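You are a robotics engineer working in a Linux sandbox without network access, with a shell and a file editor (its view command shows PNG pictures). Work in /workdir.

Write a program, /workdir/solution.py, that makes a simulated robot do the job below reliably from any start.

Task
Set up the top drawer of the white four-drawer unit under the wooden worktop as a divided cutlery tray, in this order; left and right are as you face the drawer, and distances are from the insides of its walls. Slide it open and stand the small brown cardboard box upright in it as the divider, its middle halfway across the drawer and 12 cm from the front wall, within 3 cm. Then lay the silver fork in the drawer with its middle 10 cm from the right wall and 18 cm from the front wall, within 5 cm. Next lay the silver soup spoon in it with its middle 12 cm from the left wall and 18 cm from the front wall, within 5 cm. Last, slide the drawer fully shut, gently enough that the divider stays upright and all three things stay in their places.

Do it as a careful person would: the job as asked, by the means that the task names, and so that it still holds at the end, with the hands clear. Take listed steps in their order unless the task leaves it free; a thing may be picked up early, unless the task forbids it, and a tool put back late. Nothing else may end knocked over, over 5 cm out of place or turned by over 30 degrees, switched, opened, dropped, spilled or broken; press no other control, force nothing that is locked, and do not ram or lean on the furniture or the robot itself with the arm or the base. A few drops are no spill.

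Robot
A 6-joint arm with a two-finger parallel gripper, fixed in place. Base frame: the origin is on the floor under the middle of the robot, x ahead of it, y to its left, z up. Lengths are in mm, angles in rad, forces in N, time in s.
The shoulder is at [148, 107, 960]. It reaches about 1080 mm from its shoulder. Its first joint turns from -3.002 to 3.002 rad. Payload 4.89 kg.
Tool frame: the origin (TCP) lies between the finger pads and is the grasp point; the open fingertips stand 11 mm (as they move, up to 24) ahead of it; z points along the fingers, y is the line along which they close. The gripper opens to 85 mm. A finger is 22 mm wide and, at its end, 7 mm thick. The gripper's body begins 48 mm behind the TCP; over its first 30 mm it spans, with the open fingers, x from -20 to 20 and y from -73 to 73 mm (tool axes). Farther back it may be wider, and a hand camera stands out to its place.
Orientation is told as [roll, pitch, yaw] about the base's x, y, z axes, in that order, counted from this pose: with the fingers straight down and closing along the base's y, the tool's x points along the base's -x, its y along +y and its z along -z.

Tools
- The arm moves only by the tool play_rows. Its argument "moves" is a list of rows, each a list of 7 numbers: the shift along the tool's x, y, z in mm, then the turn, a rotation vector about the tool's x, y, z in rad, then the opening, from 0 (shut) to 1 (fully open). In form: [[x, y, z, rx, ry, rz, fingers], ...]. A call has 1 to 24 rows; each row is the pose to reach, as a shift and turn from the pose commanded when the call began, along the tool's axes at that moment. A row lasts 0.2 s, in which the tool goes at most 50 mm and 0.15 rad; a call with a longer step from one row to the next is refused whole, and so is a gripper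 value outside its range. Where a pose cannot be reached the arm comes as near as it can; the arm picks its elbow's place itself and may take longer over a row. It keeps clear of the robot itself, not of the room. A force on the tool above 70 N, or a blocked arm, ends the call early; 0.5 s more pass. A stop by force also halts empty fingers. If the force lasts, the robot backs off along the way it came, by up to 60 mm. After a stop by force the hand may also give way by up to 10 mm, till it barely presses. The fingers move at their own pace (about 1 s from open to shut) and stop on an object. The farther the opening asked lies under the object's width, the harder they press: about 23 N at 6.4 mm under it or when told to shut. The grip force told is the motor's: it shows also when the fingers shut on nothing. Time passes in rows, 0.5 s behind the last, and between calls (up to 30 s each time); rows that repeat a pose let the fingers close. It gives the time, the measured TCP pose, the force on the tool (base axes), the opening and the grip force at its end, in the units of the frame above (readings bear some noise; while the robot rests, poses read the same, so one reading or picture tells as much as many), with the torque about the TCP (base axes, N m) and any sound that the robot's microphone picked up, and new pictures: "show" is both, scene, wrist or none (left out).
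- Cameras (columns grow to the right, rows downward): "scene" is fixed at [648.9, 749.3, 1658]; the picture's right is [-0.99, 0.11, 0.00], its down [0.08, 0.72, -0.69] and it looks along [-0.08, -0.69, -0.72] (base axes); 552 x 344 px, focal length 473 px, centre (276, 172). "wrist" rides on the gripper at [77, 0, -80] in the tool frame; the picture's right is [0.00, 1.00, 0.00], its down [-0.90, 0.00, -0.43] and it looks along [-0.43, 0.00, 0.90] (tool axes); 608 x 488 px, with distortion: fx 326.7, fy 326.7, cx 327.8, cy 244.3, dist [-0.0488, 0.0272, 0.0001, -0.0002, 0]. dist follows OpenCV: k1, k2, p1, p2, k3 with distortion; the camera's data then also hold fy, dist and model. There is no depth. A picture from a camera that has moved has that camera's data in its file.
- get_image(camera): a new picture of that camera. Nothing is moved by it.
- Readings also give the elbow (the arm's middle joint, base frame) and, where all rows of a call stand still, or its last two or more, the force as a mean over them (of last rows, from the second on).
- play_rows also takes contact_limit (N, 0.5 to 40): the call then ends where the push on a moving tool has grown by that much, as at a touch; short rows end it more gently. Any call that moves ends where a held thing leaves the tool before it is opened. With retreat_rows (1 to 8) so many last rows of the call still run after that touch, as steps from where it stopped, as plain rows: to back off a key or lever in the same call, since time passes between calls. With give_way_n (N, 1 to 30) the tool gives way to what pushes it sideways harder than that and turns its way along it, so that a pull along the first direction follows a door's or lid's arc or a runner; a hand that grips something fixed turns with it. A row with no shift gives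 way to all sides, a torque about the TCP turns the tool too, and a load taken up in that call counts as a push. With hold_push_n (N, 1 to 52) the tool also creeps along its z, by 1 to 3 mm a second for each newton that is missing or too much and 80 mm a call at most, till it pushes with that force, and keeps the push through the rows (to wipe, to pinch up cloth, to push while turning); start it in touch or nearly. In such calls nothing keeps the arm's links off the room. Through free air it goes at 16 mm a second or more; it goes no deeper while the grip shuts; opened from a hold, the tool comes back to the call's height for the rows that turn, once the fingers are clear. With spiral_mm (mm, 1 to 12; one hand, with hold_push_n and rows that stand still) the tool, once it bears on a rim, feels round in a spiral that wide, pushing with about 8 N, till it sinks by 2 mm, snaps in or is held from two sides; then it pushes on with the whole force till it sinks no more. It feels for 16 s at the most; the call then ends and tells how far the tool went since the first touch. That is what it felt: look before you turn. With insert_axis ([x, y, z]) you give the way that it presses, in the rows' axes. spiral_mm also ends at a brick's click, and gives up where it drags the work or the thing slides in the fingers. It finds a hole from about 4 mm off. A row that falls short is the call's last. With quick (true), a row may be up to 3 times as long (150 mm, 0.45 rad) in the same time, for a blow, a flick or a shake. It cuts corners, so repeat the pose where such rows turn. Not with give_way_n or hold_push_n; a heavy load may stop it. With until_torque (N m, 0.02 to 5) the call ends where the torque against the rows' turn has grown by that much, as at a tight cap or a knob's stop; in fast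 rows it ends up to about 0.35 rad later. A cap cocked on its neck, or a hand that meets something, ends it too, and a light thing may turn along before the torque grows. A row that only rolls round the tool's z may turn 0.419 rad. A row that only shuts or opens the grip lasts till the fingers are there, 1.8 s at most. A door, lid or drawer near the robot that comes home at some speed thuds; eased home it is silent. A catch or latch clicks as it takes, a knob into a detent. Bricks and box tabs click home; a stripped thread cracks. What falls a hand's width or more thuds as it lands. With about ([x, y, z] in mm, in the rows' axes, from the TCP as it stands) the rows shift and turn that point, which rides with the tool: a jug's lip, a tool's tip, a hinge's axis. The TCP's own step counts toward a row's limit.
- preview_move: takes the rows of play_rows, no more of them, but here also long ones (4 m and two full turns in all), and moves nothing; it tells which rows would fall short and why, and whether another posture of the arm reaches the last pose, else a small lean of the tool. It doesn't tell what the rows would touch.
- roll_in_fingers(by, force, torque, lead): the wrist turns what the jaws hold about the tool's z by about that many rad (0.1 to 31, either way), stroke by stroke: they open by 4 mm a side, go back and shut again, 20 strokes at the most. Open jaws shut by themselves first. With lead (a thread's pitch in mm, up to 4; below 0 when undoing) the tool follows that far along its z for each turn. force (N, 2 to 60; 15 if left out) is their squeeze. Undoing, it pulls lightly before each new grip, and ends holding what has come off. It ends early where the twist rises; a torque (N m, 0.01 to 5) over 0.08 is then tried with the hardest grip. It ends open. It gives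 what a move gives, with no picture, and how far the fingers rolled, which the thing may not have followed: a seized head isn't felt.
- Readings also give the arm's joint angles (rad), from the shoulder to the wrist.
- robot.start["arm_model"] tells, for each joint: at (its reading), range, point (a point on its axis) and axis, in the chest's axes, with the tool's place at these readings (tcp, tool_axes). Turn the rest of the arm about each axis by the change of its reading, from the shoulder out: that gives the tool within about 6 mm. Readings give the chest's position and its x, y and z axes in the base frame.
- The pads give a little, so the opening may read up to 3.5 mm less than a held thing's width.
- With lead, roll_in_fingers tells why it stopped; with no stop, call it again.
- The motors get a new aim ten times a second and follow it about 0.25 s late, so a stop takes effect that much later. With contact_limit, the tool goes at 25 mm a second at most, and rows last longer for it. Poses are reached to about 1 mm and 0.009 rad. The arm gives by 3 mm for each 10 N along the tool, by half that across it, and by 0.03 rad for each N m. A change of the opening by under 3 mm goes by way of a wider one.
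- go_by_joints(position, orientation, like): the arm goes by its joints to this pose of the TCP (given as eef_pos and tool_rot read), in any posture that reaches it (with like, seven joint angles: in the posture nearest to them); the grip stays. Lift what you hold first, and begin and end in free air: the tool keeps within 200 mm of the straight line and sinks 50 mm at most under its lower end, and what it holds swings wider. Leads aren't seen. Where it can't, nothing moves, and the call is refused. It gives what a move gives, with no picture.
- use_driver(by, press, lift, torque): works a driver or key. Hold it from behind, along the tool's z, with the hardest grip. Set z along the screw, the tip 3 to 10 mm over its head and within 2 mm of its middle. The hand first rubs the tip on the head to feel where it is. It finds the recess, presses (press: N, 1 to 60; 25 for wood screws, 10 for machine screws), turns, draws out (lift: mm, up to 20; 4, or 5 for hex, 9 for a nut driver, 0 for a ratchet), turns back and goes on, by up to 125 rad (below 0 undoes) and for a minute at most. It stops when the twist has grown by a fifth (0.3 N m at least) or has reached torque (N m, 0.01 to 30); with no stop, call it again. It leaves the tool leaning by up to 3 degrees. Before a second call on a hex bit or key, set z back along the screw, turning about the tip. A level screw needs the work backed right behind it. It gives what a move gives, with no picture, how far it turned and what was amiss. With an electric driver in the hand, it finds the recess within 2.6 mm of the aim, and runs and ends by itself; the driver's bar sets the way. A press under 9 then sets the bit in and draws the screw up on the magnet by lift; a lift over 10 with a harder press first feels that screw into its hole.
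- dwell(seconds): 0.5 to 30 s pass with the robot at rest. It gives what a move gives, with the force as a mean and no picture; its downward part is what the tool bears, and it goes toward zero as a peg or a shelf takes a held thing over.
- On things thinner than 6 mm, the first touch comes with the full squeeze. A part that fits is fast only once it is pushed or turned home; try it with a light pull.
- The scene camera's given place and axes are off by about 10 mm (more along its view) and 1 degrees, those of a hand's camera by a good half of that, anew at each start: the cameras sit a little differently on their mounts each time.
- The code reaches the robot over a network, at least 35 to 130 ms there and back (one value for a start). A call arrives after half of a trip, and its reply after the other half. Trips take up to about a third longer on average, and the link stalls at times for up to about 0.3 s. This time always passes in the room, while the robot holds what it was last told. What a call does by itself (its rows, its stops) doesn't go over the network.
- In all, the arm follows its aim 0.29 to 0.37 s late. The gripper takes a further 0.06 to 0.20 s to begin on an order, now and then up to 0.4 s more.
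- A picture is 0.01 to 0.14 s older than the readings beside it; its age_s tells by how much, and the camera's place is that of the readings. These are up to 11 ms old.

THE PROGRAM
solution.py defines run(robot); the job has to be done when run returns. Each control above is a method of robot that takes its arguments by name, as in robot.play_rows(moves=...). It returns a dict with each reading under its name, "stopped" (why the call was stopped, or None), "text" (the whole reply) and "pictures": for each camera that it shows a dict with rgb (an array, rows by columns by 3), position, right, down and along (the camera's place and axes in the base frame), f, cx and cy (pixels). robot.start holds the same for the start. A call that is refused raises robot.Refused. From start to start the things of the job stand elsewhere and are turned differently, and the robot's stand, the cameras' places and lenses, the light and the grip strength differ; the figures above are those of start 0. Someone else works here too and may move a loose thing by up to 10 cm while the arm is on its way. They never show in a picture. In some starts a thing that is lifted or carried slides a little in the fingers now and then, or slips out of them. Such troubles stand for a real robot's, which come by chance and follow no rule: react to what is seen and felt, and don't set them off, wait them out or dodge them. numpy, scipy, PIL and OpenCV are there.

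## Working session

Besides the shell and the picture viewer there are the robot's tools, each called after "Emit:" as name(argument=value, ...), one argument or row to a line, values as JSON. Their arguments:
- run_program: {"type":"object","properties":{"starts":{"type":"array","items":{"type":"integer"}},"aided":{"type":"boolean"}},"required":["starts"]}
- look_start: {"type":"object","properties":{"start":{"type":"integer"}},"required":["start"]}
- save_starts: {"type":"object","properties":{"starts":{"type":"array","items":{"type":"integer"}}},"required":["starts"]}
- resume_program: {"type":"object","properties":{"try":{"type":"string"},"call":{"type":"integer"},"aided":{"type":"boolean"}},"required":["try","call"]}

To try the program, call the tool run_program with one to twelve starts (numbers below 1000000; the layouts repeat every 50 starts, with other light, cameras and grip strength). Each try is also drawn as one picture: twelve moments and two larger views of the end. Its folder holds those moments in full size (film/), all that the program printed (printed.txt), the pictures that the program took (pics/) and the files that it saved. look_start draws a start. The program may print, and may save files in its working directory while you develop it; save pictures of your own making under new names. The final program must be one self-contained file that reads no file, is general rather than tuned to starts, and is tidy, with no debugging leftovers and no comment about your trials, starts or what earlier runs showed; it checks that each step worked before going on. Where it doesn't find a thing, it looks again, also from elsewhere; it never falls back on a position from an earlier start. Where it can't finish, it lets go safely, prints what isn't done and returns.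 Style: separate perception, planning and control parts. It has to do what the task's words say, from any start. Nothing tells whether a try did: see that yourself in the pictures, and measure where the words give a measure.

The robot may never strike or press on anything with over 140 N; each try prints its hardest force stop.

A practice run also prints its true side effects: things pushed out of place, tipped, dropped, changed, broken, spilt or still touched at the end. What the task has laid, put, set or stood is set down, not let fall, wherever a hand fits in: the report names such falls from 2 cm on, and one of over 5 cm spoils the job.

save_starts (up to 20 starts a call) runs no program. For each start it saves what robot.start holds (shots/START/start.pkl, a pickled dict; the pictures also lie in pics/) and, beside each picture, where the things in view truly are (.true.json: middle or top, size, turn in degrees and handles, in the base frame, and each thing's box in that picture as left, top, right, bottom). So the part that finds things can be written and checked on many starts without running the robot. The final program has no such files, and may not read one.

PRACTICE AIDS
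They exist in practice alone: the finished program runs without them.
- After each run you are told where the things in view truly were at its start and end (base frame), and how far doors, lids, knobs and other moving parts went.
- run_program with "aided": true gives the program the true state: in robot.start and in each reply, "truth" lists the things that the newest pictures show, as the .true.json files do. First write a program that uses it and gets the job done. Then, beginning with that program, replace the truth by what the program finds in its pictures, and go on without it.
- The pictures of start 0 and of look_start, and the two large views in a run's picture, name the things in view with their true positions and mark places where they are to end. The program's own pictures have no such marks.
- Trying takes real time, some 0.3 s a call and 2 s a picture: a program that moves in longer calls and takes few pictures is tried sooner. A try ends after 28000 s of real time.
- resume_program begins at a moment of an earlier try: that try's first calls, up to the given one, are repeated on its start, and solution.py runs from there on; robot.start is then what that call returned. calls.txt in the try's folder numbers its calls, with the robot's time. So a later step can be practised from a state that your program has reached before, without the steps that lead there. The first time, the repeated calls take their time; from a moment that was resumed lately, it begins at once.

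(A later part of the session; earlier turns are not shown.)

View /workdir/view/scene0.png

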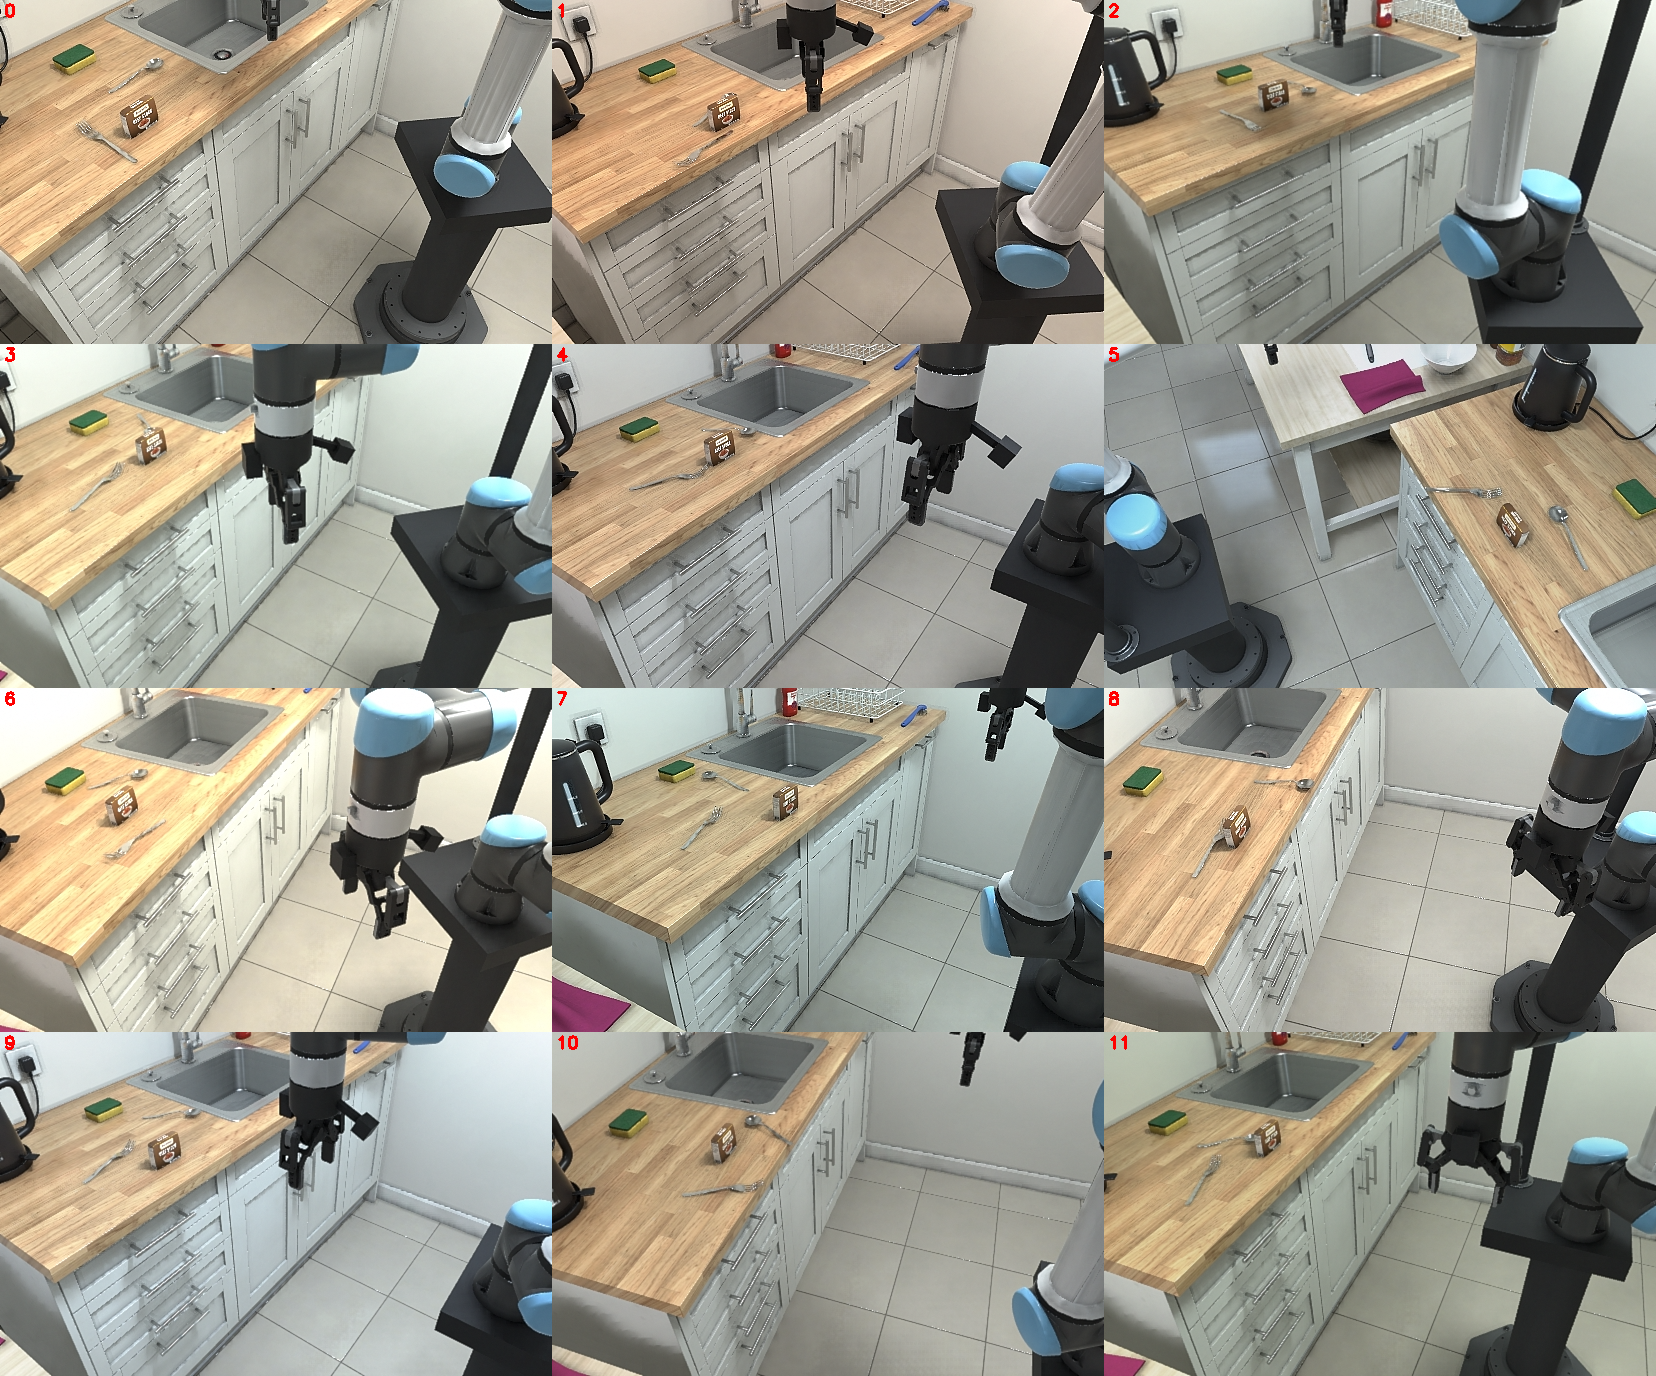

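View /workdir/view/scene1.png

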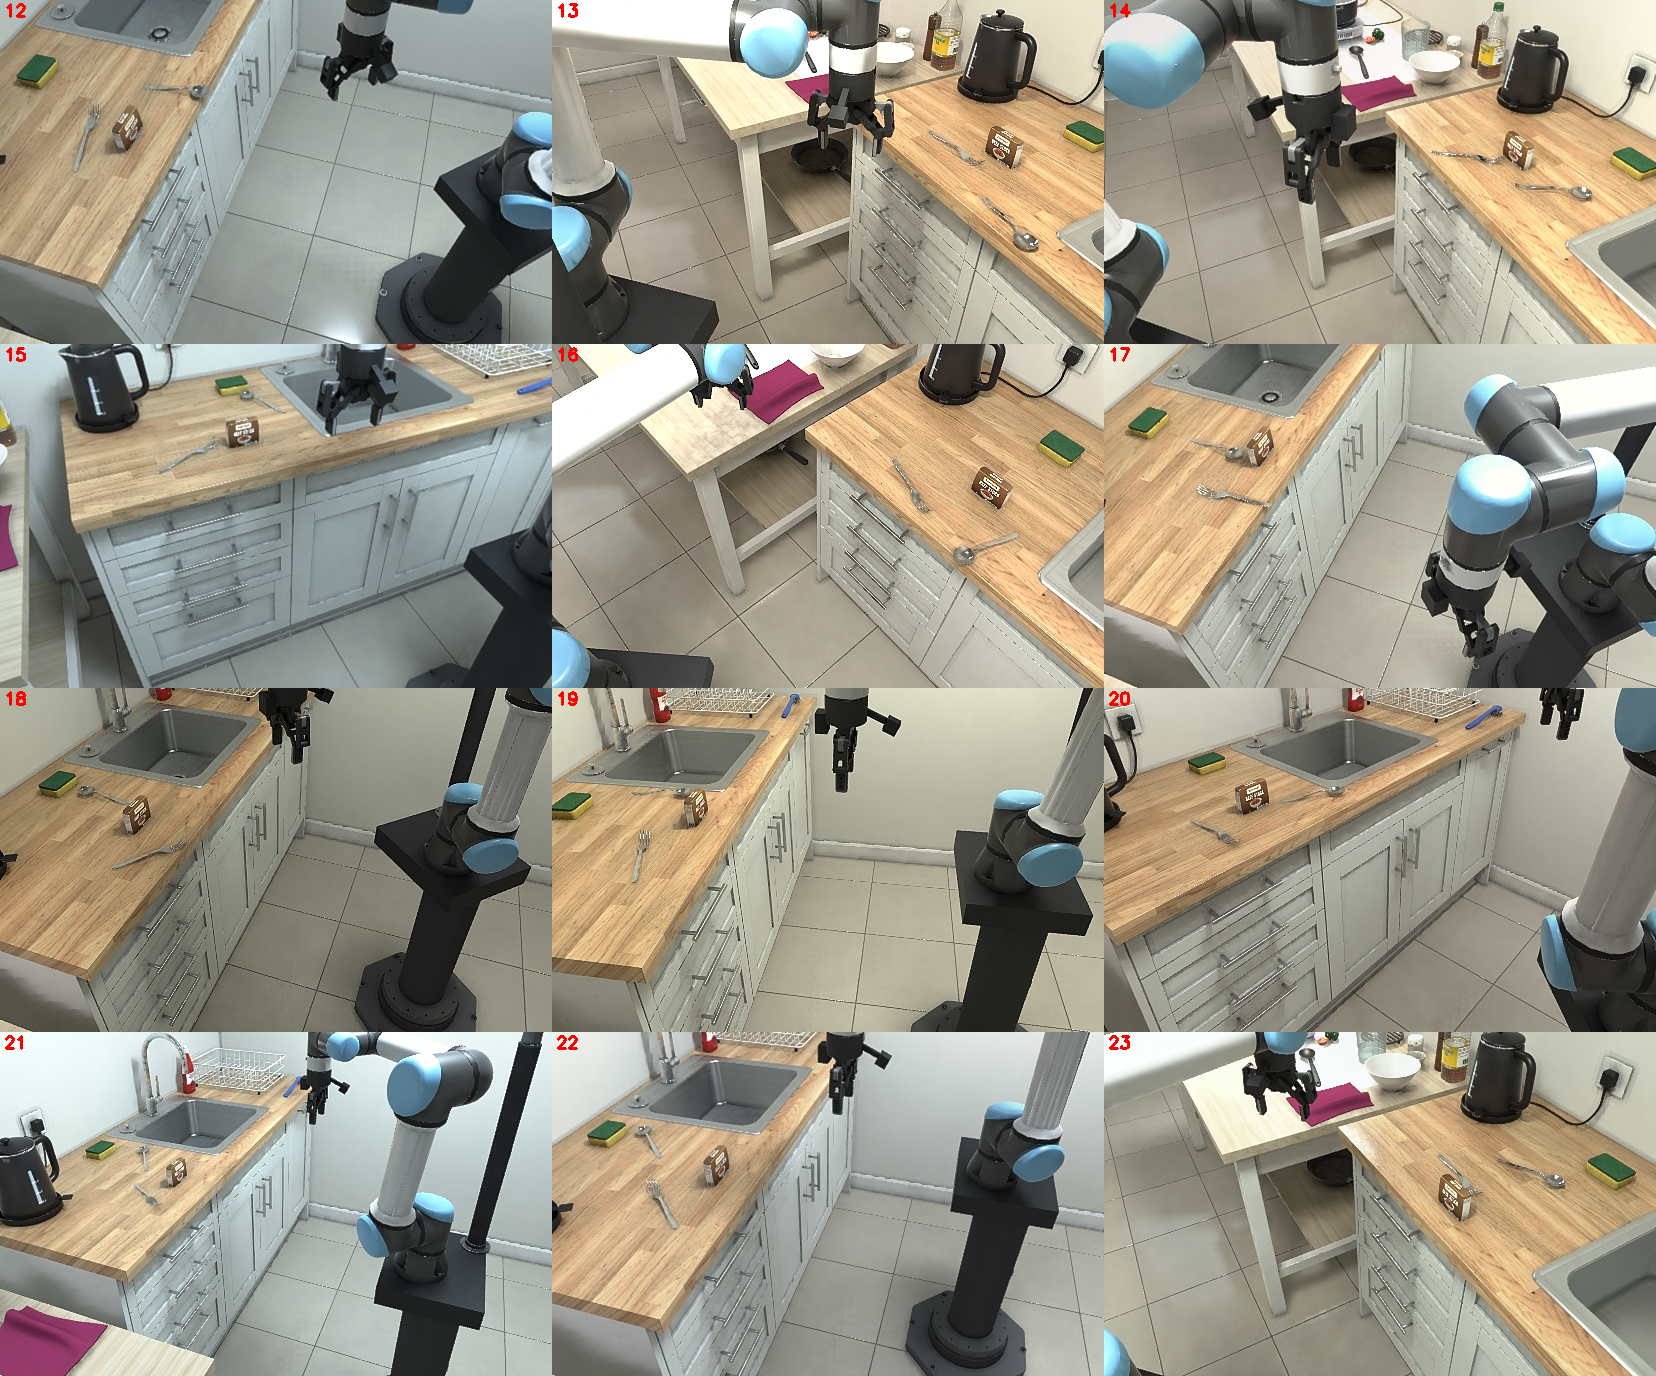

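View /workdir/view/wrist0.png

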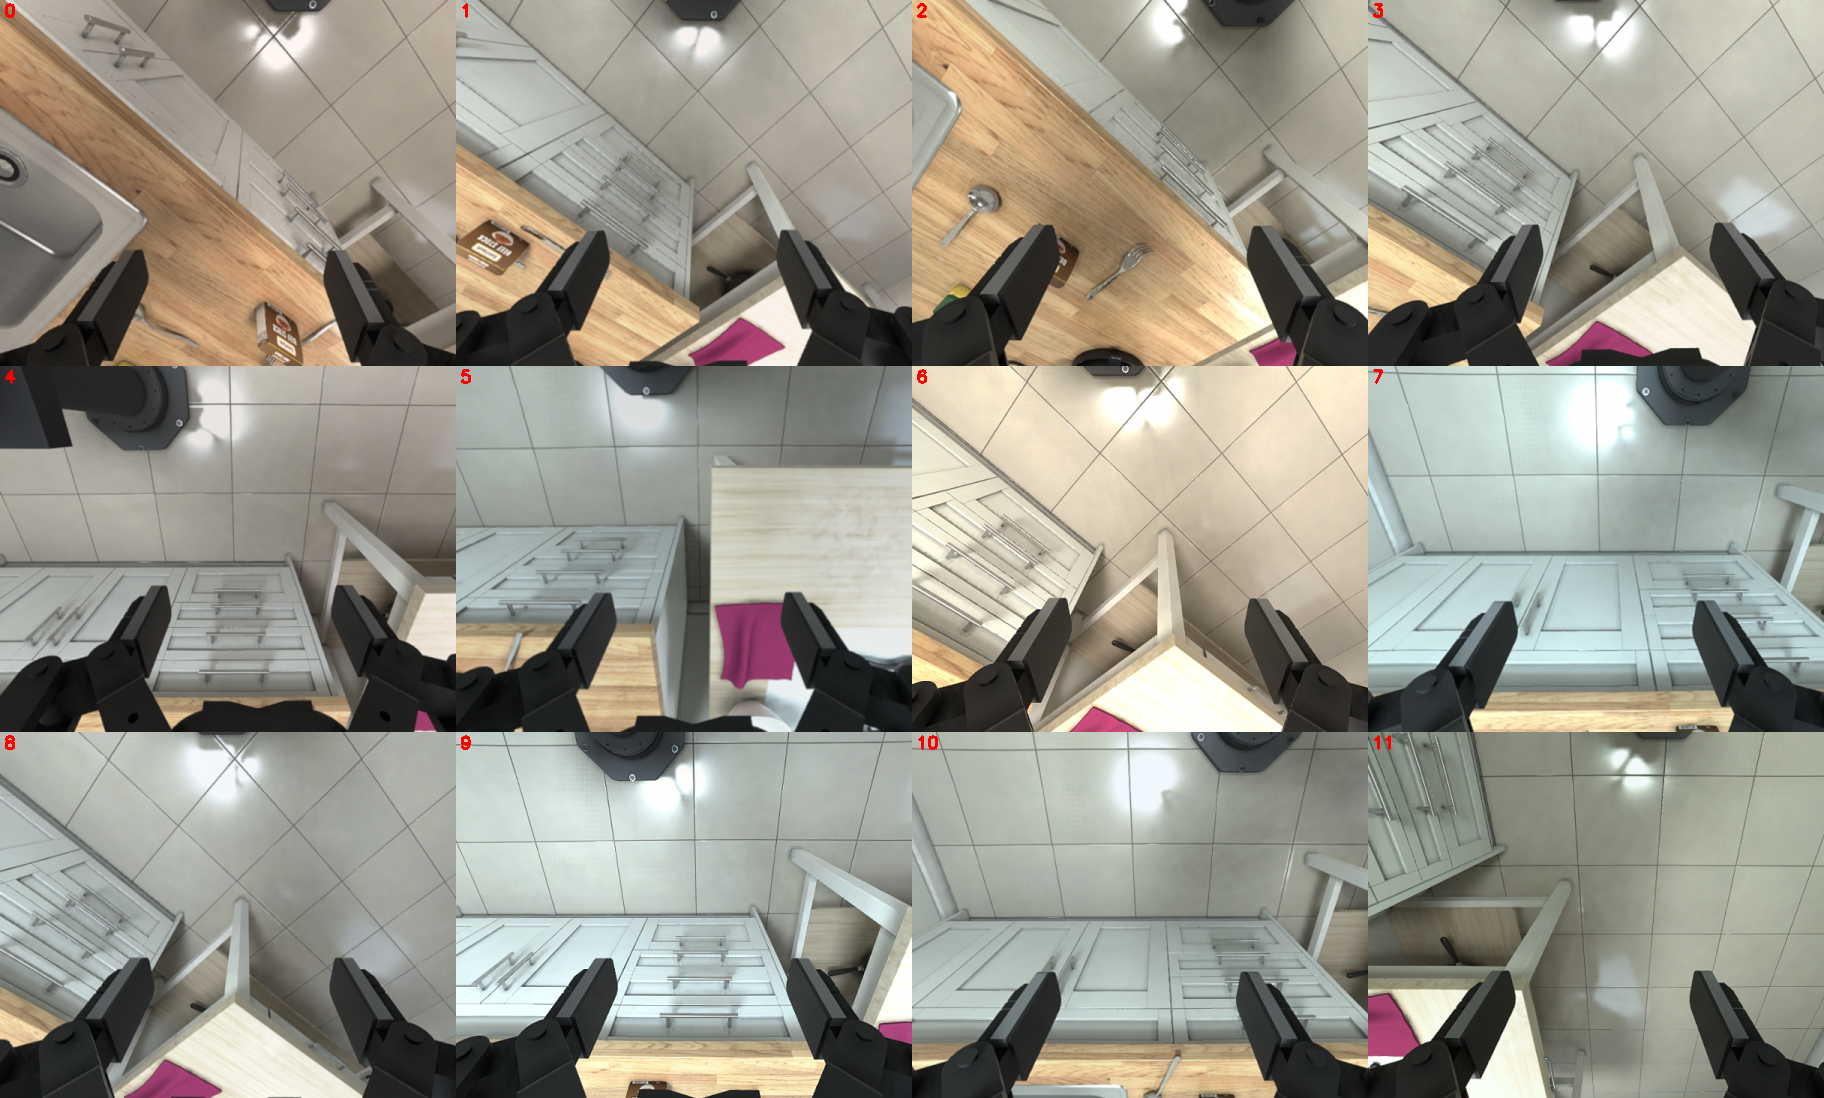

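```bash
cd /workdir; cat > dev/truth.py <<'E'
import pickle,json,numpy as np
def load(s):
    d=pickle.load(open(f'/workdir/shots/{s}/start.pkl','rb'))
    T={}
    for c in ['scene','wrist']:
        for t in json.load(open(f'/workdir/shots/{s}/pics/000_{c}.true.json'))['things']:
            T.setdefault(t['name'],t)
    return d,T
def frame(T):
    D=T['top drawer']; a=np.array(D['axis']); a/=np.linalg.norm(a)
    h=np.array(D['handles'][0]); 
    inw=-a; left=np.cross([0,0,1],inw)
    return np.array([h[0],h[1],0]),np.stack([inw,left,[0,0,1]],1)
E
python3 -c "
import sys; sys.path.insert(0,'dev')
from truth import *
np.set_printoptions(precision=0,suppress=True,linewidth=200)
for s in range(50):
    d,T=load(s); o,R=frame(T)
    f=lambda p:(R.T@(np.array(p)-o))
    yaw=np.degrees(np.arctan2(R[1,0],R[0,0]))
    w=lambda a:int((a-yaw+180)%360-180)
    print(s,'yaw',round(yaw),'robot',f([0,0,0])[:2],'j1',f([60,0,0])[:2],'eef',f(d['eef_pos']),'cam',f(d['pictures']['scene']['position']),*[f'{n[:5]} {f(T[n][\"centre\"])[:2]} {w(T[n][\"yaw\"])}' for n in ['stock cube box','fork','soup spoon'] if n in T], d['pictures']['scene']['rgb'].shape[:2], round(d['pictures']['wrist']['f']))
"; python3 -c "
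import sys; sys.path.insert(0,'/workdir/dev')
from truth import *
for s in range(0,50,7):
    d,T=load(s); p=d['pictures']['wrist']; print(s,p['position']-np.array(d['eef_pos']),p['right'],p['along'],p['f'],p['cx'],p['cy'],p['dist'],p['rgb'].shape)
"
```

```text
0 yaw -45 robot [-602. -590.] j1 [-559. -548.] eef [ -81. -367. 1125.] cam [-673.  398. 1658.] stock [  99. -103.] -90 fork [118. -15.] 0 soup  [ 266. -232.] -94 (344, 552) 327
1 yaw -45 robot [-702. -391.] j1 [-660. -349.] eef [-338.  -52. 1211.] cam [-823.  472. 1608.] stock [  78. -161.] -90 fork [ 27. -57.] 98 soup  [ 150. -182.] -79 (344, 552) 327
2 yaw -45 robot [-652. -240.] j1 [-610. -198.] eef [ -71. -184. 1167.] cam [-869.  493. 1481.] stock [ 193. -163.] -90 fork [174. -44.] -176 soup  [ 262. -294.] 176 (344, 552) 327
3 yaw -45 robot [-702. -391.] j1 [-660. -349.] eef [-409.  110. 1156.] cam [-669.  568. 1593.] stock [ 171. -184.] -90 fork [187.  -4.] -81 soup  [ 313. -303.] 150 (344, 552) 327
4 yaw 0 robot [-752. -441.] j1 [-692. -441.] eef [-540.   34. 1165.] cam [-731.  558. 1531.] stock [ 140. -199.] -90 fork [169. -47.] -122 soup  [ 238. -327.] -160 (344, 552) 327
5 yaw 0 robot [-752.  159.] j1 [-692.  159.] eef [-282.  392. 1178.] cam [-417. -581. 1848.] stock [ 108. -170.] -90 fork [ 67. -14.] -30 soup  [ 232. -241.] 80 (344, 552) 327
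6 yaw -45 robot [-752. -341.] j1 [-710. -298.] eef [-510.  165. 1135.] cam [-597.  630. 1610.] stock [ 194. -117.] -90 fork [103. -50.] 82 soup  [ 325. -250.] -131 (344, 552) 327
7 yaw 0 robot [-752.  -41.] j1 [-692.  -41.] eef [-402. -373. 1120.] cam [-572.  727. 1481.] stock [  60. -199.] -90 fork [190. -20.] -76 soup  [ 320. -271.] -5 (344, 552) 327
8 yaw -45 robot [-902. -291.] j1 [-860. -249.] eef [-576.  183. 1191.] cam [-438.  680. 1699.] stock [ 95. -71.] -90 fork [141. -13.] -87 soup  [  74. -306.] -175 (344, 552) 327
9 yaw 0 robot [-802. -291.] j1 [-742. -291.] eef [-423.   14. 1160.] cam [-738.  531. 1569.] stock [  96. -115.] -90 fork [210. -24.] -78 soup  [ 271. -300.] -139 (344, 552) 327
10 yaw 0 robot [-852.   59.] j1 [-792.   59.] eef [-426. -312. 1170.] cam [-425.  693. 1677.] stock [ 135. -169.] -90 fork [ 73. -34.] -152 soup  [  65. -297.] -23 (344, 552) 327
11 yaw -90 robot [-702. -391.] j1 [-702. -331.] eef [-494.  137. 1148.] cam [-597.  729. 1559.] stock [ 103. -200.] -90 fork [167.  -5.] -73 soup  [ 223. -188.] -148 (344, 552) 327
12 yaw 45 robot [-852. -241.] j1 [-810. -284.] eef [-396. -163. 1137.] cam [-450.  544. 1808.] stock [107. -71.] -90 fork [211. -36.] -75 soup  [  67. -252.] -174 (344, 552) 327
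13 yaw -45 robot [-802.  -91.] j1 [-759.  -48.] eef [-260. -173. 1109.] cam [-623. -771. 1571.] stock [ 194. -141.] -90 fork [124. -49.] -90 soup  [  31. -314.] -103 (344, 552) 327
14 yaw 45 robot [-852. -190.] j1 [-810. -233.] eef [-405. -317. 1211.] cam [-551. -825. 1612.] stock [ 193. -100.] -90 fork [ 85. -28.] -41 soup  [ 192. -238.] -43 (344, 552) 327
15 yaw 0 robot [-502. -691.] j1 [-442. -691.] eef [-229. -262. 1144.] cam [-854.  149. 1566.] stock [ 147. -165.] -90 fork [138. -11.] -68 soup  [ 339. -298.] 28 (344, 552) 327
16 yaw -45 robot [-802.    8.] j1 [-759.   51.] eef [-228.  290. 1124.] cam [-592. -455. 1812.] stock [ 186. -179.] -90 fork [ 65. -34.] -112 soup  [  67. -269.] 164 (344, 552) 327
17 yaw -45 robot [-852. -241.] j1 [-810. -199.] eef [-532.  219. 1172.] cam [-539.  552. 1795.] stock [  87. -216.] -90 fork [ 74. -55.] 7 soup  [ 220. -196.] 174 (344, 552) 327
18 yaw -45 robot [-701. -491.] j1 [-659. -448.] eef [-260. -145. 1216.] cam [-534.  688. 1671.] stock [ 159. -156.] -90 fork [ 62. -53.] -131 soup  [ 326. -240.] -3 (344, 552) 327
19 yaw 0 robot [-752. -241.] j1 [-692. -241.] eef [-306.  -27. 1142.] cam [-412.  806. 1504.] stock [  99. -218.] -90 fork [160. -24.] -71 soup  [ 257. -340.] -176 (344, 552) 327
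20 yaw -45 robot [-852. -291.] j1 [-810. -248.] eef [-439. -524. 1181.] cam [-777.  465. 1507.] stock [ 179. -172.] -90 fork [148. -31.] -178 soup  [ 105. -318.] -122 (344, 552) 327
21 yaw 0 robot [-752. -141.] j1 [-692. -141.] eef [-297. -356. 1131.] cam [-688. 1013. 1677.] stock [ 120. -160.] -90 fork [161. -40.] 148 soup  [ 317. -256.] -53 (344, 552) 327
22 yaw 0 robot [-652. -541.] j1 [-592. -541.] eef [-211. -195. 1147.] cam [-447.  728. 1590.] stock [ 101. -152.] -90 fork [172.  -6.] -42 soup  [ 360. -248.] -42 (344, 552) 327
23 yaw -45 robot [-702. -291.] j1 [-660. -248.] eef [-215.   70. 1130.] cam [-464. -780. 1624.] stock [  73. -153.] -90 fork [156. -59.] -97 soup  [ 315. -138.] -72 (344, 552) 327
24 yaw -90 robot [-702. -391.] j1 [-702. -331.] eef [  42. -610. 1125.] cam [-640.  515. 1484.] stock [ 131. -160.] -90 fork [193. -44.] -166 soup  [ 240. -272.] 92 (344, 552) 327
25 yaw -45 robot [-652. -240.] j1 [-610. -198.] eef [-209. -151. 1153.] cam [-383. -786. 1723.] stock [110. -57.] -90 fork [186. -35.] -80 soup  [ 261. -288.] 65 (344, 552) 327
26 yaw -90 robot [-602. -591.] j1 [-602. -531.] eef [-158. -401. 1183.] cam [-878.  151. 2096.] stock [ 149. -200.] -90 fork [ 98. -58.] 23 soup  [ 299. -273.] -131 (344, 552) 327
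27 yaw 0 robot [-652.  259.] j1 [-592.  259.] eef [-223.   73. 1130.] cam [-594. -813. 2036.] stock [  78. -181.] -90 fork [199. -22.] -82 soup  [ 301. -225.] 45 (344, 552) 327
28 yaw 0 robot [-752.  -41.] j1 [-692.  -41.] eef [-257.  -33. 1176.] cam [-542. -854. 1570.] stock [ 112. -178.] -90 fork [220. -33.] 179 soup  [ 230. -261.] 122 (344, 552) 327
29 yaw -90 robot [-552. -641.] j1 [-552. -581.] eef [-112. -463. 1192.] cam [-526.  507. 1670.] stock [  69. -115.] -90 fork [ 94. -27.] 176 soup  [ 234. -236.] 83 (344, 552) 327
30 yaw 0 robot [-902. -241.] j1 [-842. -241.] eef [-387. -173. 1154.] cam [-583.  595. 2146.] stock [  60. -205.] -90 fork [156. -24.] -107 soup  [ 168. -242.] 94 (344, 552) 327
31 yaw 0 robot [-602. -691.] j1 [-542. -691.] eef [-437. -202. 1207.] cam [-754.  358. 1647.] stock [  73. -133.] -90 fork [204.  -9.] -72 soup  [ 330. -287.] 63 (344, 552) 327
32 yaw 45 robot [-802. -240.] j1 [-759. -283.] eef [-365. -307. 1176.] cam [-331.  645. 1790.] stock [ 195. -181.] -90 fork [148. -35.] 178 soup  [ 206. -284.] -4 (344, 552) 327
33 yaw -45 robot [-652. -641.] j1 [-610. -598.] eef [-563.  -87. 1145.] cam [-676.    0. 1807.] stock [ 112. -110.] -90 fork [ 88. -23.] -171 soup  [ 279. -303.] 2 (344, 552) 327
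34 yaw 0 robot [-752. -241.] j1 [-692. -241.] eef [-355.   -6. 1215.] cam [-594.  464. 1784.] stock [  86. -211.] -90 fork [153. -62.] 42 soup  [ 229. -303.] 120 (344, 552) 327
35 yaw -90 robot [-652. -641.] j1 [-652. -581.] eef [-251. -463. 1133.] cam [-885.  351. 1966.] stock [129. -49.] -90 fork [ 71. -35.] -86 soup  [ 309. -293.] -68 (344, 552) 327
36 yaw 0 robot [-802.    9.] j1 [-742.    9.] eef [-408.  207. 1152.] cam [-582. -649. 1740.] stock [ 90. -60.] -90 fork [175. -44.] -101 soup  [  77. -315.] -67 (344, 552) 327
37 yaw -45 robot [-552. -641.] j1 [-509. -598.] eef [  48. -544. 1140.] cam [-533.  543. 1544.] stock [  77. -183.] -90 fork [ 94. -26.] -104 soup  [ 237. -317.] -43 (344, 552) 327
38 yaw 0 robot [-702. -191.] j1 [-642. -191.] eef [-282.  235. 1123.] cam [ -587. -1204.  1626.] stock [  87. -199.] -90 fork [175.  -1.] -65 soup  [ 211. -281.] -2 (344, 552) 327
39 yaw -45 robot [-652. -341.] j1 [-610. -298.] eef [-101. -238. 1216.] cam [-764.  442. 1594.] stock [ 159. -183.] -90 fork [172. -59.] -164 soup  [ 303. -192.] 36 (344, 552) 327
40 yaw -45 robot [-652. -341.] j1 [-610. -298.] eef [-414.  144. 1110.] cam [-689.  929. 1837.] stock [ 161. -191.] -90 fork [ 87. -42.] 9 soup  [ 371. -159.] 77 (344, 552) 327
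41 yaw -45 robot [-752. -241.] j1 [-709. -199.] eef [-183. -234. 1186.] cam [-441.  672. 1726.] stock [  96. -180.] -90 fork [ 77. -45.] -175 soup  [ 197. -224.] -109 (344, 552) 327
42 yaw 45 robot [-802. -191.] j1 [-759. -233.] eef [-254. -371. 1163.] cam [-551.  364. 1836.] stock [  62. -175.] -90 fork [ 60. -21.] -36 soup  [ 236. -305.] 50 (344, 552) 327
43 yaw 0 robot [-702. -491.] j1 [-642. -491.] eef [-197. -148. 1146.] cam [-855.  319. 1580.] stock [  78. -211.] -90 fork [ 39. -48.] -118 soup  [ 371. -235.] 86 (344, 552) 327
44 yaw -45 robot [-702. -291.] j1 [-660. -248.] eef [-228. -286. 1209.] cam [-328. -873. 1660.] stock [ 147. -146.] -90 fork [  38. -119.] 101 soup  [ 257. -170.] -103 (344, 552) 327
45 yaw -45 robot [-652. -240.] j1 [-610. -198.] eef [-342.  118. 1176.] cam [-470.  642. 1750.] stock [ 160. -195.] -90 fork [112. -98.] 7 soup  [ 323. -197.] -59 (344, 552) 327
46 yaw 45 robot [-752. -241.] j1 [-709. -284.] eef [-245. -480. 1211.] cam [-786.  476. 1537.] stock [ 129. -156.] -90 fork [163. -11.] -138 soup  [ 251. -176.] -148 (344, 552) 327
47 yaw -45 robot [-752.  -41.] j1 [-710.    1.] eef [-320. -238. 1203.] cam [-712.  693. 1575.] stock [  98. -122.] -90 fork [129. -11.] -13 soup  [ 210. -142.] 45 (344, 552) 327
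48 yaw -45 robot [-701. -191.] j1 [-659. -148.] eef [-324. -413. 1112.] cam [-364.  744. 1556.] stock [ 122. -137.] -90 fork [ 57. -35.] -96 soup  [ 283. -164.] 99 (344, 552) 327
49 yaw 0 robot [-802. -241.] j1 [-742. -241.] eef [-242. -274. 1130.] cam [-876.  444. 1475.] stock [ 100. -109.] -90 fork [234.   0.] -132 soup  [ 287. -252.] -97 (344, 552) 327
0 [-77.2  -0.3  80.4] [-8.0e-04  1.0e+00 -1.7e-03] [ 0.4313 -0.0011 -0.9022] 326.7 327.8 244.3 [-0.0488  0.0272  0.0001 -0.0002  0.    ] (488, 608, 3)
7 [-77.2  -0.2  80.6] [-1.2e-03  1.0e+00 -3.0e-04] [ 4.328e-01  2.000e-04 -9.015e-01] 326.7 327.8 244.3 [-0.0488  0.0272  0.0001 -0.0002  0.    ] (488, 608, 3)
14 [-76.9  -0.3  80.8] [-1.e-03  1.e+00  3.e-04] [ 4.305e-01  8.000e-04 -9.026e-01] 326.7 327.8 244.3 [-0.0488  0.0272  0.0001 -0.0002  0.    ] (488, 608, 3)
21 [-77.2   0.4  81. ] [ 5.e-04  1.e+00 -8.e-04] [ 4.308e-01 -9.000e-04 -9.025e-01] 326.7 327.8 244.3 [-0.0488  0.0272  0.0001 -0.0002  0.    ] (488, 608, 3)
28 [-77.1   0.3  80.5] [ 0.     1.    -0.001] [ 0.4312 -0.001  -0.9022] 326.7 327.8 244.3 [-0.0488  0.0272  0.0001 -0.0002  0.    ] (488, 608, 3)
35 [-76.5   0.4  80.8] [ 9.0e-04  1.0e+00 -3.4e-03] [ 0.4303 -0.0035 -0.9028] 326.7 327.8 244.3 [-0.0488  0.0272  0.0001 -0.0002  0.    ] (488, 608, 3)
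42 [-77.1   0.3  81. ] [-1.e-04  1.e+00  6.e-04] [ 4.317e-01  5.000e-04 -9.020e-01] 326.7 327.8 244.3 [-0.0488  0.0272  0.0001 -0.0002  0.    ] (488, 608, 3)
49 [-77.    0.4  80.8] [-8.e-04  1.e+00 -0.e+00] [ 4.307e-01  3.000e-04 -9.025e-01] 326.7 327.8 244.3 [-0.0488  0.0272  0.0001 -0.0002  0.    ] (488, 608, 3)
```

View /workdir/view/scene2.png

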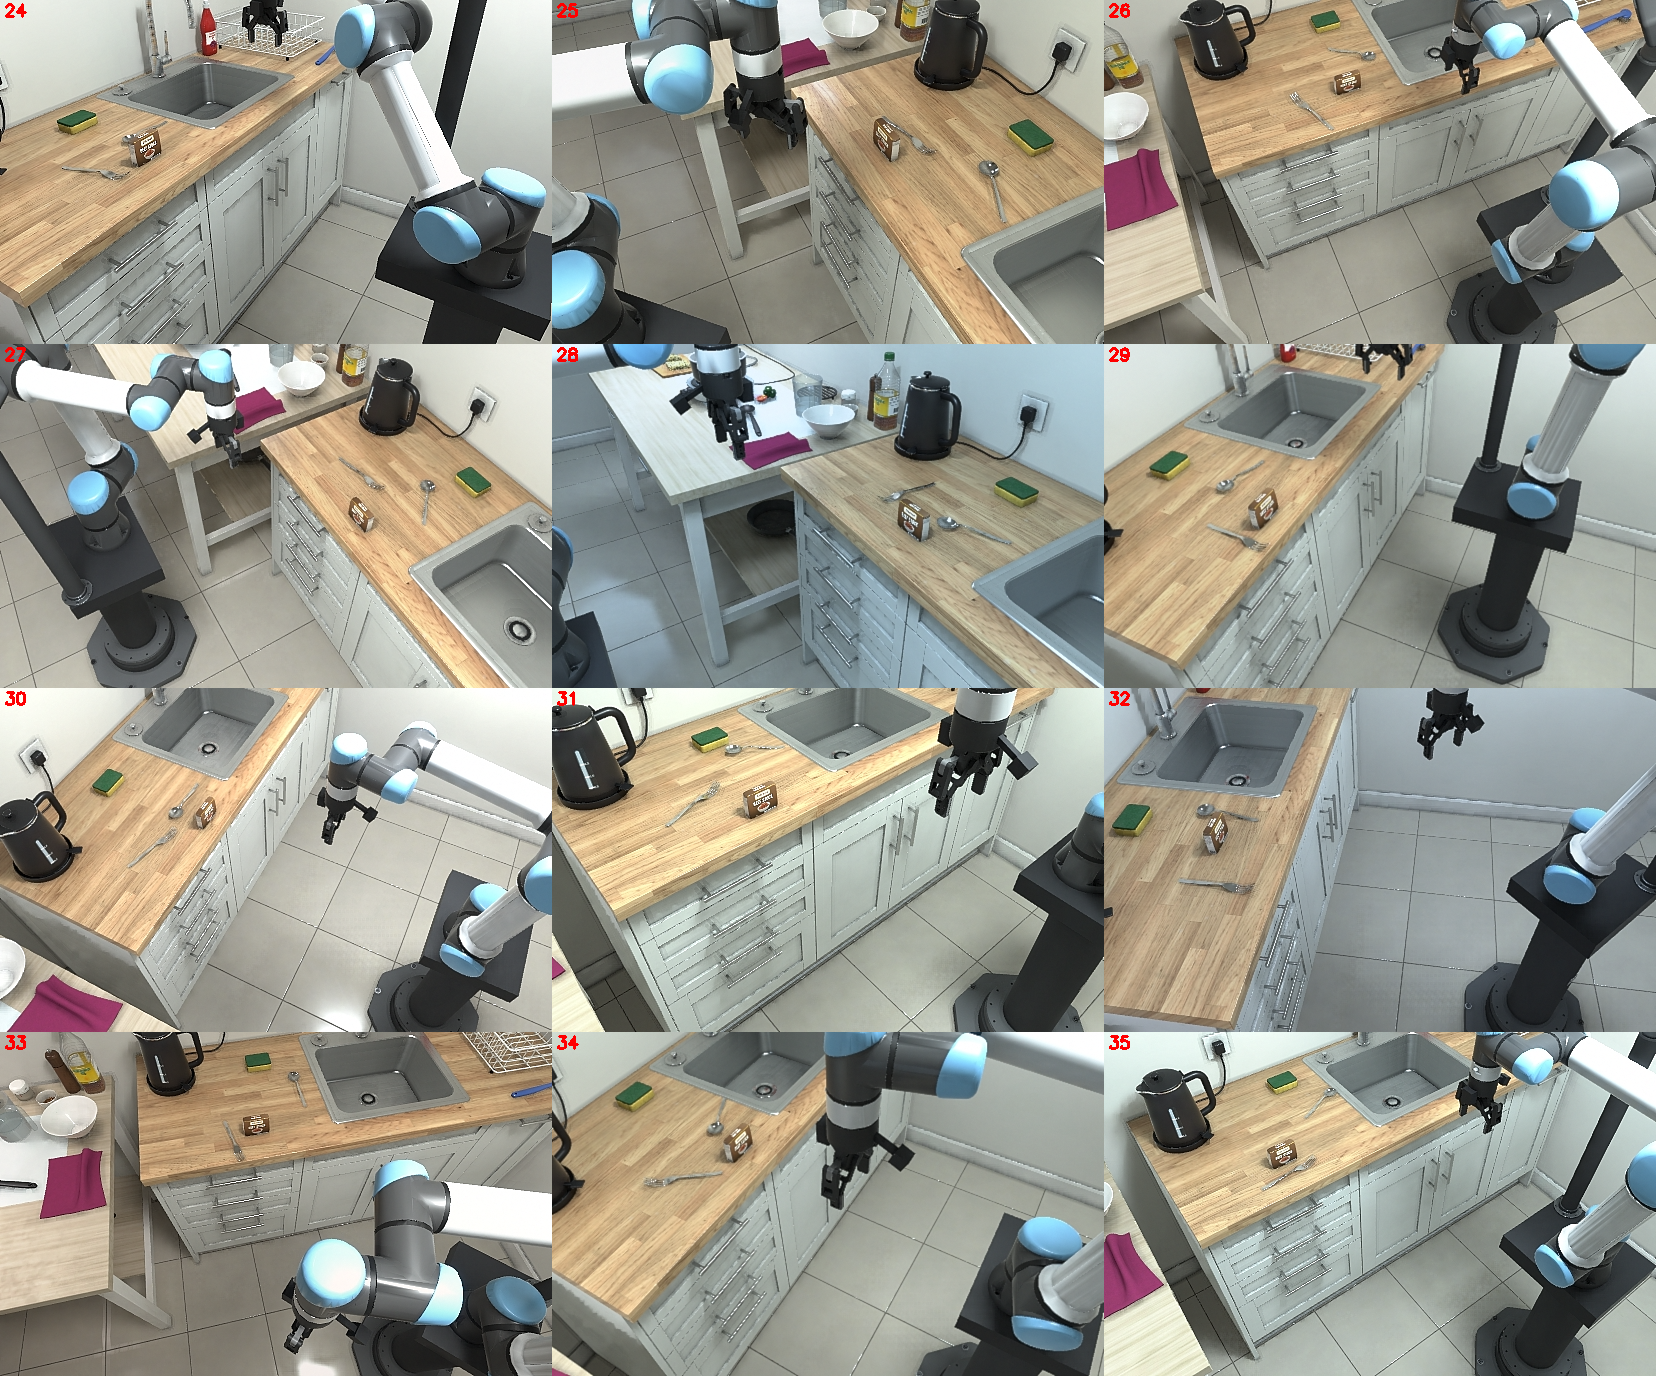

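```bash
cd /workdir; cat > dev/kin.py <<'E'
import numpy as np
from scipy.spatial.transform import Rotation as Rot
R0=np.diag([-1.,1,-1])
def rotm(axis,a): return Rot.from_rotvec(np.array(axis,float)*a).as_matrix()
class Arm:
    def __init__(s,start):
        m=start['arm_model']; C=np.array(start['chest axes']).T; c=np.array(start['chest position'])
        s.idx=[i for i,a in enumerate(m['axis']) if np.linalg.norm(a)>0.5]
        s.q0=np.array(m['at'])[s.idx]; s.lim=np.array(m['range'])[s.idx]
        s.pt=np.array(m['point'])[s.idx]@C.T+c; s.ax=np.array(m['axis'])[s.idx]@C.T
        s.ax/=np.linalg.norm(s.ax,axis=1)[:,None]
        s.p0=C@np.array(m['tcp'])+c; s.R0=C@np.array(m['tool_axes']).T
    def fk(s,q):
        R=np.eye(3);t=np.zeros(3);P=[];A=[]
        for i in range(6):
            P.append(R@s.pt[i]+t);A.append(R@s.ax[i])
            x,y,z=s.ax[i];K=np.array([[0,-z,y],[z,0,-x],[-y,x,0]]);d=q[i]-s.q0[i]
            Ri=np.eye(3)+np.sin(d)*K+(1-np.cos(d))*K@K
            t=t+R@(s.pt[i]-Ri@s.pt[i]);R=R@Ri
        return R@s.p0+t,R@s.R0,np.array(P),np.array(A)
    def ik(s,p,R,q,it=60):
        q=q.copy()
        for _ in range(it):
            pc,Rc,P,A=s.fk(q)
            e=np.r_[(p-pc)/300,Rot.from_matrix(R@Rc.T).as_rotvec()]
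            if np.linalg.norm(e)<1e-3: return q
            J=np.r_[np.cross(A,pc-P).T/300,A.T]
            dq=np.linalg.solve(J.T@J+1e-3*np.eye(6),J.T@e)
            q+=dq*min(1,0.4/np.abs(dq).max())
            q[:5]=np.clip(q[:5],s.lim[:5,0],s.lim[:5,1]); q[2]=max(q[2],0.2)
        return None
E
cat > dev/reach.py <<'E'
import sys; sys.path.insert(0,'/workdir/dev')
from truth import *; from kin import *
for s in range(50):
    d,T=load(s); A=Arm(d); out=[]
    for n in ['stock cube box','fork','soup spoon']:
        t=T[n]; c=np.array(t['centre']); yaw=np.radians(t['yaw']); u=np.array([np.cos(yaw),np.sin(yaw),0])
        if n[0]=='s' and n[1]=='t': g=c+[0,0,25]
        else: g=np.array(t['handles'][0]); g[2]=932
        rad=g-[60,0,0]; rad[2]=0; r=np.linalg.norm(rad); rad/=r
        if u@rad<0:u=-u
        ang=np.degrees(np.arccos(u@rad))
        def R_for(tilt,dirv):
            z=np.array([0,0,-1.])*np.cos(tilt)+dirv*np.sin(tilt); y=np.cross([0,0,1],u); y=y-z*(y@z); y/=np.linalg.norm(y)
            return np.stack([np.cross(y,z),y,z],1)
        res=[]
        for dirv in (u,rad):
            best=None
            for tl in range(0,70,5):
                q=A.q0.copy(); q[0]=np.arctan2(rad[1],rad[0])-0.15; q[1]=0.6;q[2]=1.0;q[3]=1.6
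                if A.ik(g,R_for(np.radians(tl),dirv),q) is not None: best=tl;break
            res.append(best)
        out.append(f'{n[:5]} r={r:4.0f} ang={ang:2.0f} pitch={res[0]} radial={res[1]}')
    print(s,' | '.join(out))
E
python3 dev/reach.py
```

```text
0 stock r= 794 ang=56 pitch=0 radial=0 | fork r= 840 ang=39 pitch=0 radial=0 | soup  r= 895 ang=64 pitch=5 radial=5
1 stock r= 761 ang=76 pitch=0 radial=0 | fork r= 739 ang=77 pitch=0 radial=0 | soup  r= 827 ang=88 pitch=0 radial=0
2 stock r= 803 ang=88 pitch=0 radial=0 | fork r= 826 ang= 7 pitch=0 radial=0 | soup  r= 900 ang= 2 pitch=5 radial=5
3 stock r= 847 ang=79 pitch=0 radial=0 | fork r= 920 ang=75 pitch=25 radial=10 | soup  r= 995 ang=32 pitch=30 radial=25
4 stock r= 866 ang=74 pitch=0 radial=0 | fork r= 970 ang=33 pitch=25 radial=20 | soup  r= 961 ang=13 pitch=20 radial=15
5 stock r= 865 ang=68 pitch=0 radial=0 | fork r= 752 ang=18 pitch=0 radial=0 | soup  r=1013 ang=75 pitch=None radial=30
6 stock r= 922 ang=79 pitch=None radial=10 | fork r= 839 ang=67 pitch=0 radial=0 | soup  r=1054 ang=45 pitch=None radial=45
7 stock r= 768 ang=78 pitch=0 radial=0 | fork r= 877 ang=79 pitch=0 radial=0 | soup  r=1013 ang= 8 pitch=30 radial=30
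8 stock r= 972 ang=79 pitch=None radial=20 | fork r=1034 ang=78 pitch=None radial=35 | soup  r= 960 ang= 8 pitch=15 radial=15
9 stock r= 856 ang=78 pitch=0 radial=0 | fork r= 991 ang=85 pitch=None radial=25 | soup  r=1032 ang=41 pitch=50 radial=35
10 stock r= 955 ang=76 pitch=None radial=20 | fork r= 893 ang=33 pitch=0 radial=0 | soup  r= 903 ang= 0 pitch=5 radial=5
11 stock r= 816 ang=81 pitch=0 radial=0 | fork r= 930 ang=85 pitch=None radial=10 | soup  r= 959 ang=23 pitch=20 radial=15
12 stock r= 941 ang=77 pitch=None radial=15 | fork r=1050 ang=90 pitch=None radial=40 | soup  r= 901 ang= 4 pitch=5 radial=5
13 stock r= 958 ang=84 pitch=None radial=20 | fork r= 884 ang=88 pitch=0 radial=0 | soup  r= 833 ang=86 pitch=0 radial=0
14 stock r=1011 ang=82 pitch=None radial=30 | fork r= 902 ang=55 pitch=5 radial=5 | soup  r= 983 ang=44 pitch=30 radial=25
15 stock r= 790 ang=48 pitch=0 radial=0 | fork r= 907 ang=61 pitch=10 radial=5 | soup  r= 849 ang= 1 pitch=0 radial=0
16 stock r= 973 ang=76 pitch=None radial=20 | fork r= 837 ang=72 pitch=0 radial=0 | soup  r= 911 ang= 5 pitch=5 radial=5
17 stock r= 897 ang=89 pitch=None radial=5 | fork r= 868 ang= 2 pitch=0 radial=0 | soup  r=1054 ang= 6 pitch=45 radial=45
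18 stock r= 869 ang=70 pitch=0 radial=0 | fork r= 847 ang=20 pitch=0 radial=0 | soup  r= 984 ang=15 pitch=25 radial=25
19 stock r= 791 ang=88 pitch=0 radial=0 | fork r= 877 ang=87 pitch=0 radial=0 | soup  r= 979 ang=10 pitch=20 radial=20
20 stock r= 991 ang=86 pitch=None radial=25 | fork r=1009 ang=10 pitch=30 radial=30 | soup  r= 929 ang=61 pitch=20 radial=10
21 stock r= 812 ang=89 pitch=0 radial=0 | fork r= 880 ang=38 pitch=0 radial=0 | soup  r= 999 ang=47 pitch=40 radial=25
22 stock r= 795 ang=61 pitch=0 radial=0 | fork r= 927 ang=79 pitch=45 radial=10 | soup  r= 984 ang=60 pitch=50 radial=25
23 stock r= 739 ang=83 pitch=0 radial=0 | fork r= 847 ang=68 pitch=0 radial=0 | soup  r= 976 ang=80 pitch=None radial=20
24 stock r= 850 ang=78 pitch=0 radial=0 | fork r= 967 ang= 4 pitch=20 radial=20 | soup  r= 944 ang=90 pitch=None radial=15
25 stock r= 733 ang=79 pitch=0 radial=0 | fork r= 813 ang=87 pitch=0 radial=0 | soup  r= 867 ang=72 pitch=0 radial=0
26 stock r= 821 ang=66 pitch=0 radial=0 | fork r= 818 ang=11 pitch=0 radial=0 | soup  r= 958 ang=32 pitch=20 radial=15
27 stock r= 802 ang=57 pitch=0 radial=0 | fork r= 827 ang=64 pitch=0 radial=0 | soup  r=1010 ang=75 pitch=None radial=30
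28 stock r= 816 ang=80 pitch=0 radial=0 | fork r= 939 ang= 1 pitch=10 radial=10 | soup  r= 966 ang=44 pitch=25 radial=20
29 stock r= 776 ang=53 pitch=0 radial=0 | fork r= 871 ang=43 pitch=0 radial=0 | soup  r= 846 ang=61 pitch=0 radial=0
30 stock r= 903 ang=88 pitch=None radial=5 | fork r=1035 ang=59 pitch=None radial=35 | soup  r=1012 ang=85 pitch=None radial=30
31 stock r= 830 ang=48 pitch=0 radial=0 | fork r=1023 ang=64 pitch=None radial=35 | soup  r= 942 ang=39 pitch=15 radial=15
32 stock r= 960 ang=84 pitch=None radial=20 | fork r= 967 ang=17 pitch=20 radial=20 | soup  r= 940 ang= 4 pitch=15 radial=10
33 stock r= 872 ang=56 pitch=0 radial=0 | fork r= 928 ang=30 pitch=10 radial=10 | soup  r= 913 ang=17 pitch=5 radial=5
34 stock r= 779 ang=88 pitch=0 radial=0 | fork r= 840 ang=31 pitch=0 radial=0 | soup  r= 937 ang=55 pitch=20 radial=10
35 stock r= 945 ang=56 pitch=25 radial=15 | fork r= 921 ang=56 pitch=15 radial=10 | soup  r=1002 ang=86 pitch=None radial=25
36 stock r= 835 ang=85 pitch=0 radial=0 | fork r= 922 ang=81 pitch=None radial=10 | soup  r= 863 ang=47 pitch=0 radial=0
37 stock r= 718 ang=55 pitch=0 radial=0 | fork r= 854 ang=32 pitch=0 radial=0 | soup  r= 786 ang=65 pitch=0 radial=0
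38 stock r= 729 ang=89 pitch=0 radial=0 | fork r= 833 ang=80 pitch=0 radial=0 | soup  r= 833 ang= 4 pitch=0 radial=0
39 stock r= 777 ang=81 pitch=0 radial=0 | fork r= 845 ang= 1 pitch=0 radial=0 | soup  r= 897 ang=30 pitch=5 radial=5
40 stock r= 778 ang=82 pitch=0 radial=0 | fork r= 716 ang=12 pitch=0 radial=0 | soup  r= 982 ang=70 pitch=None radial=20
41 stock r= 806 ang=89 pitch=0 radial=0 | fork r= 829 ang= 6 pitch=0 radial=0 | soup  r= 914 ang=71 pitch=15 radial=5
42 stock r= 823 ang=86 pitch=0 radial=0 | fork r= 830 ang=52 pitch=0 radial=0 | soup  r= 984 ang=55 pitch=40 radial=25
43 stock r= 773 ang=69 pitch=0 radial=0 | fork r= 836 ang=28 pitch=0 radial=0 | soup  r=1037 ang=73 pitch=None radial=40
44 stock r= 813 ang=83 pitch=0 radial=0 | fork r= 710 ang=87 pitch=0 radial=0 | soup  r= 928 ang=71 pitch=25 radial=10
45 stock r= 769 ang=90 pitch=0 radial=0 | fork r= 702 ang= 1 pitch=0 radial=0 | soup  r= 920 ang=60 pitch=15 radial=10
46 stock r= 848 ang=81 pitch=0 radial=0 | fork r= 939 ang=24 pitch=15 radial=10 | soup  r= 989 ang=25 pitch=25 radial=25
47 stock r= 817 ang=81 pitch=0 radial=0 | fork r= 813 ang=13 pitch=0 radial=0 | soup  r= 917 ang=55 pitch=10 radial=5
48 stock r= 781 ang=89 pitch=0 radial=0 | fork r= 733 ang=73 pitch=0 radial=0 | soup  r= 947 ang=79 pitch=None radial=15
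49 stock r= 852 ang=81 pitch=0 radial=0 | fork r=1028 ang=33 pitch=40 radial=35 | soup  r=1032 ang=82 pitch=None radial=35
```

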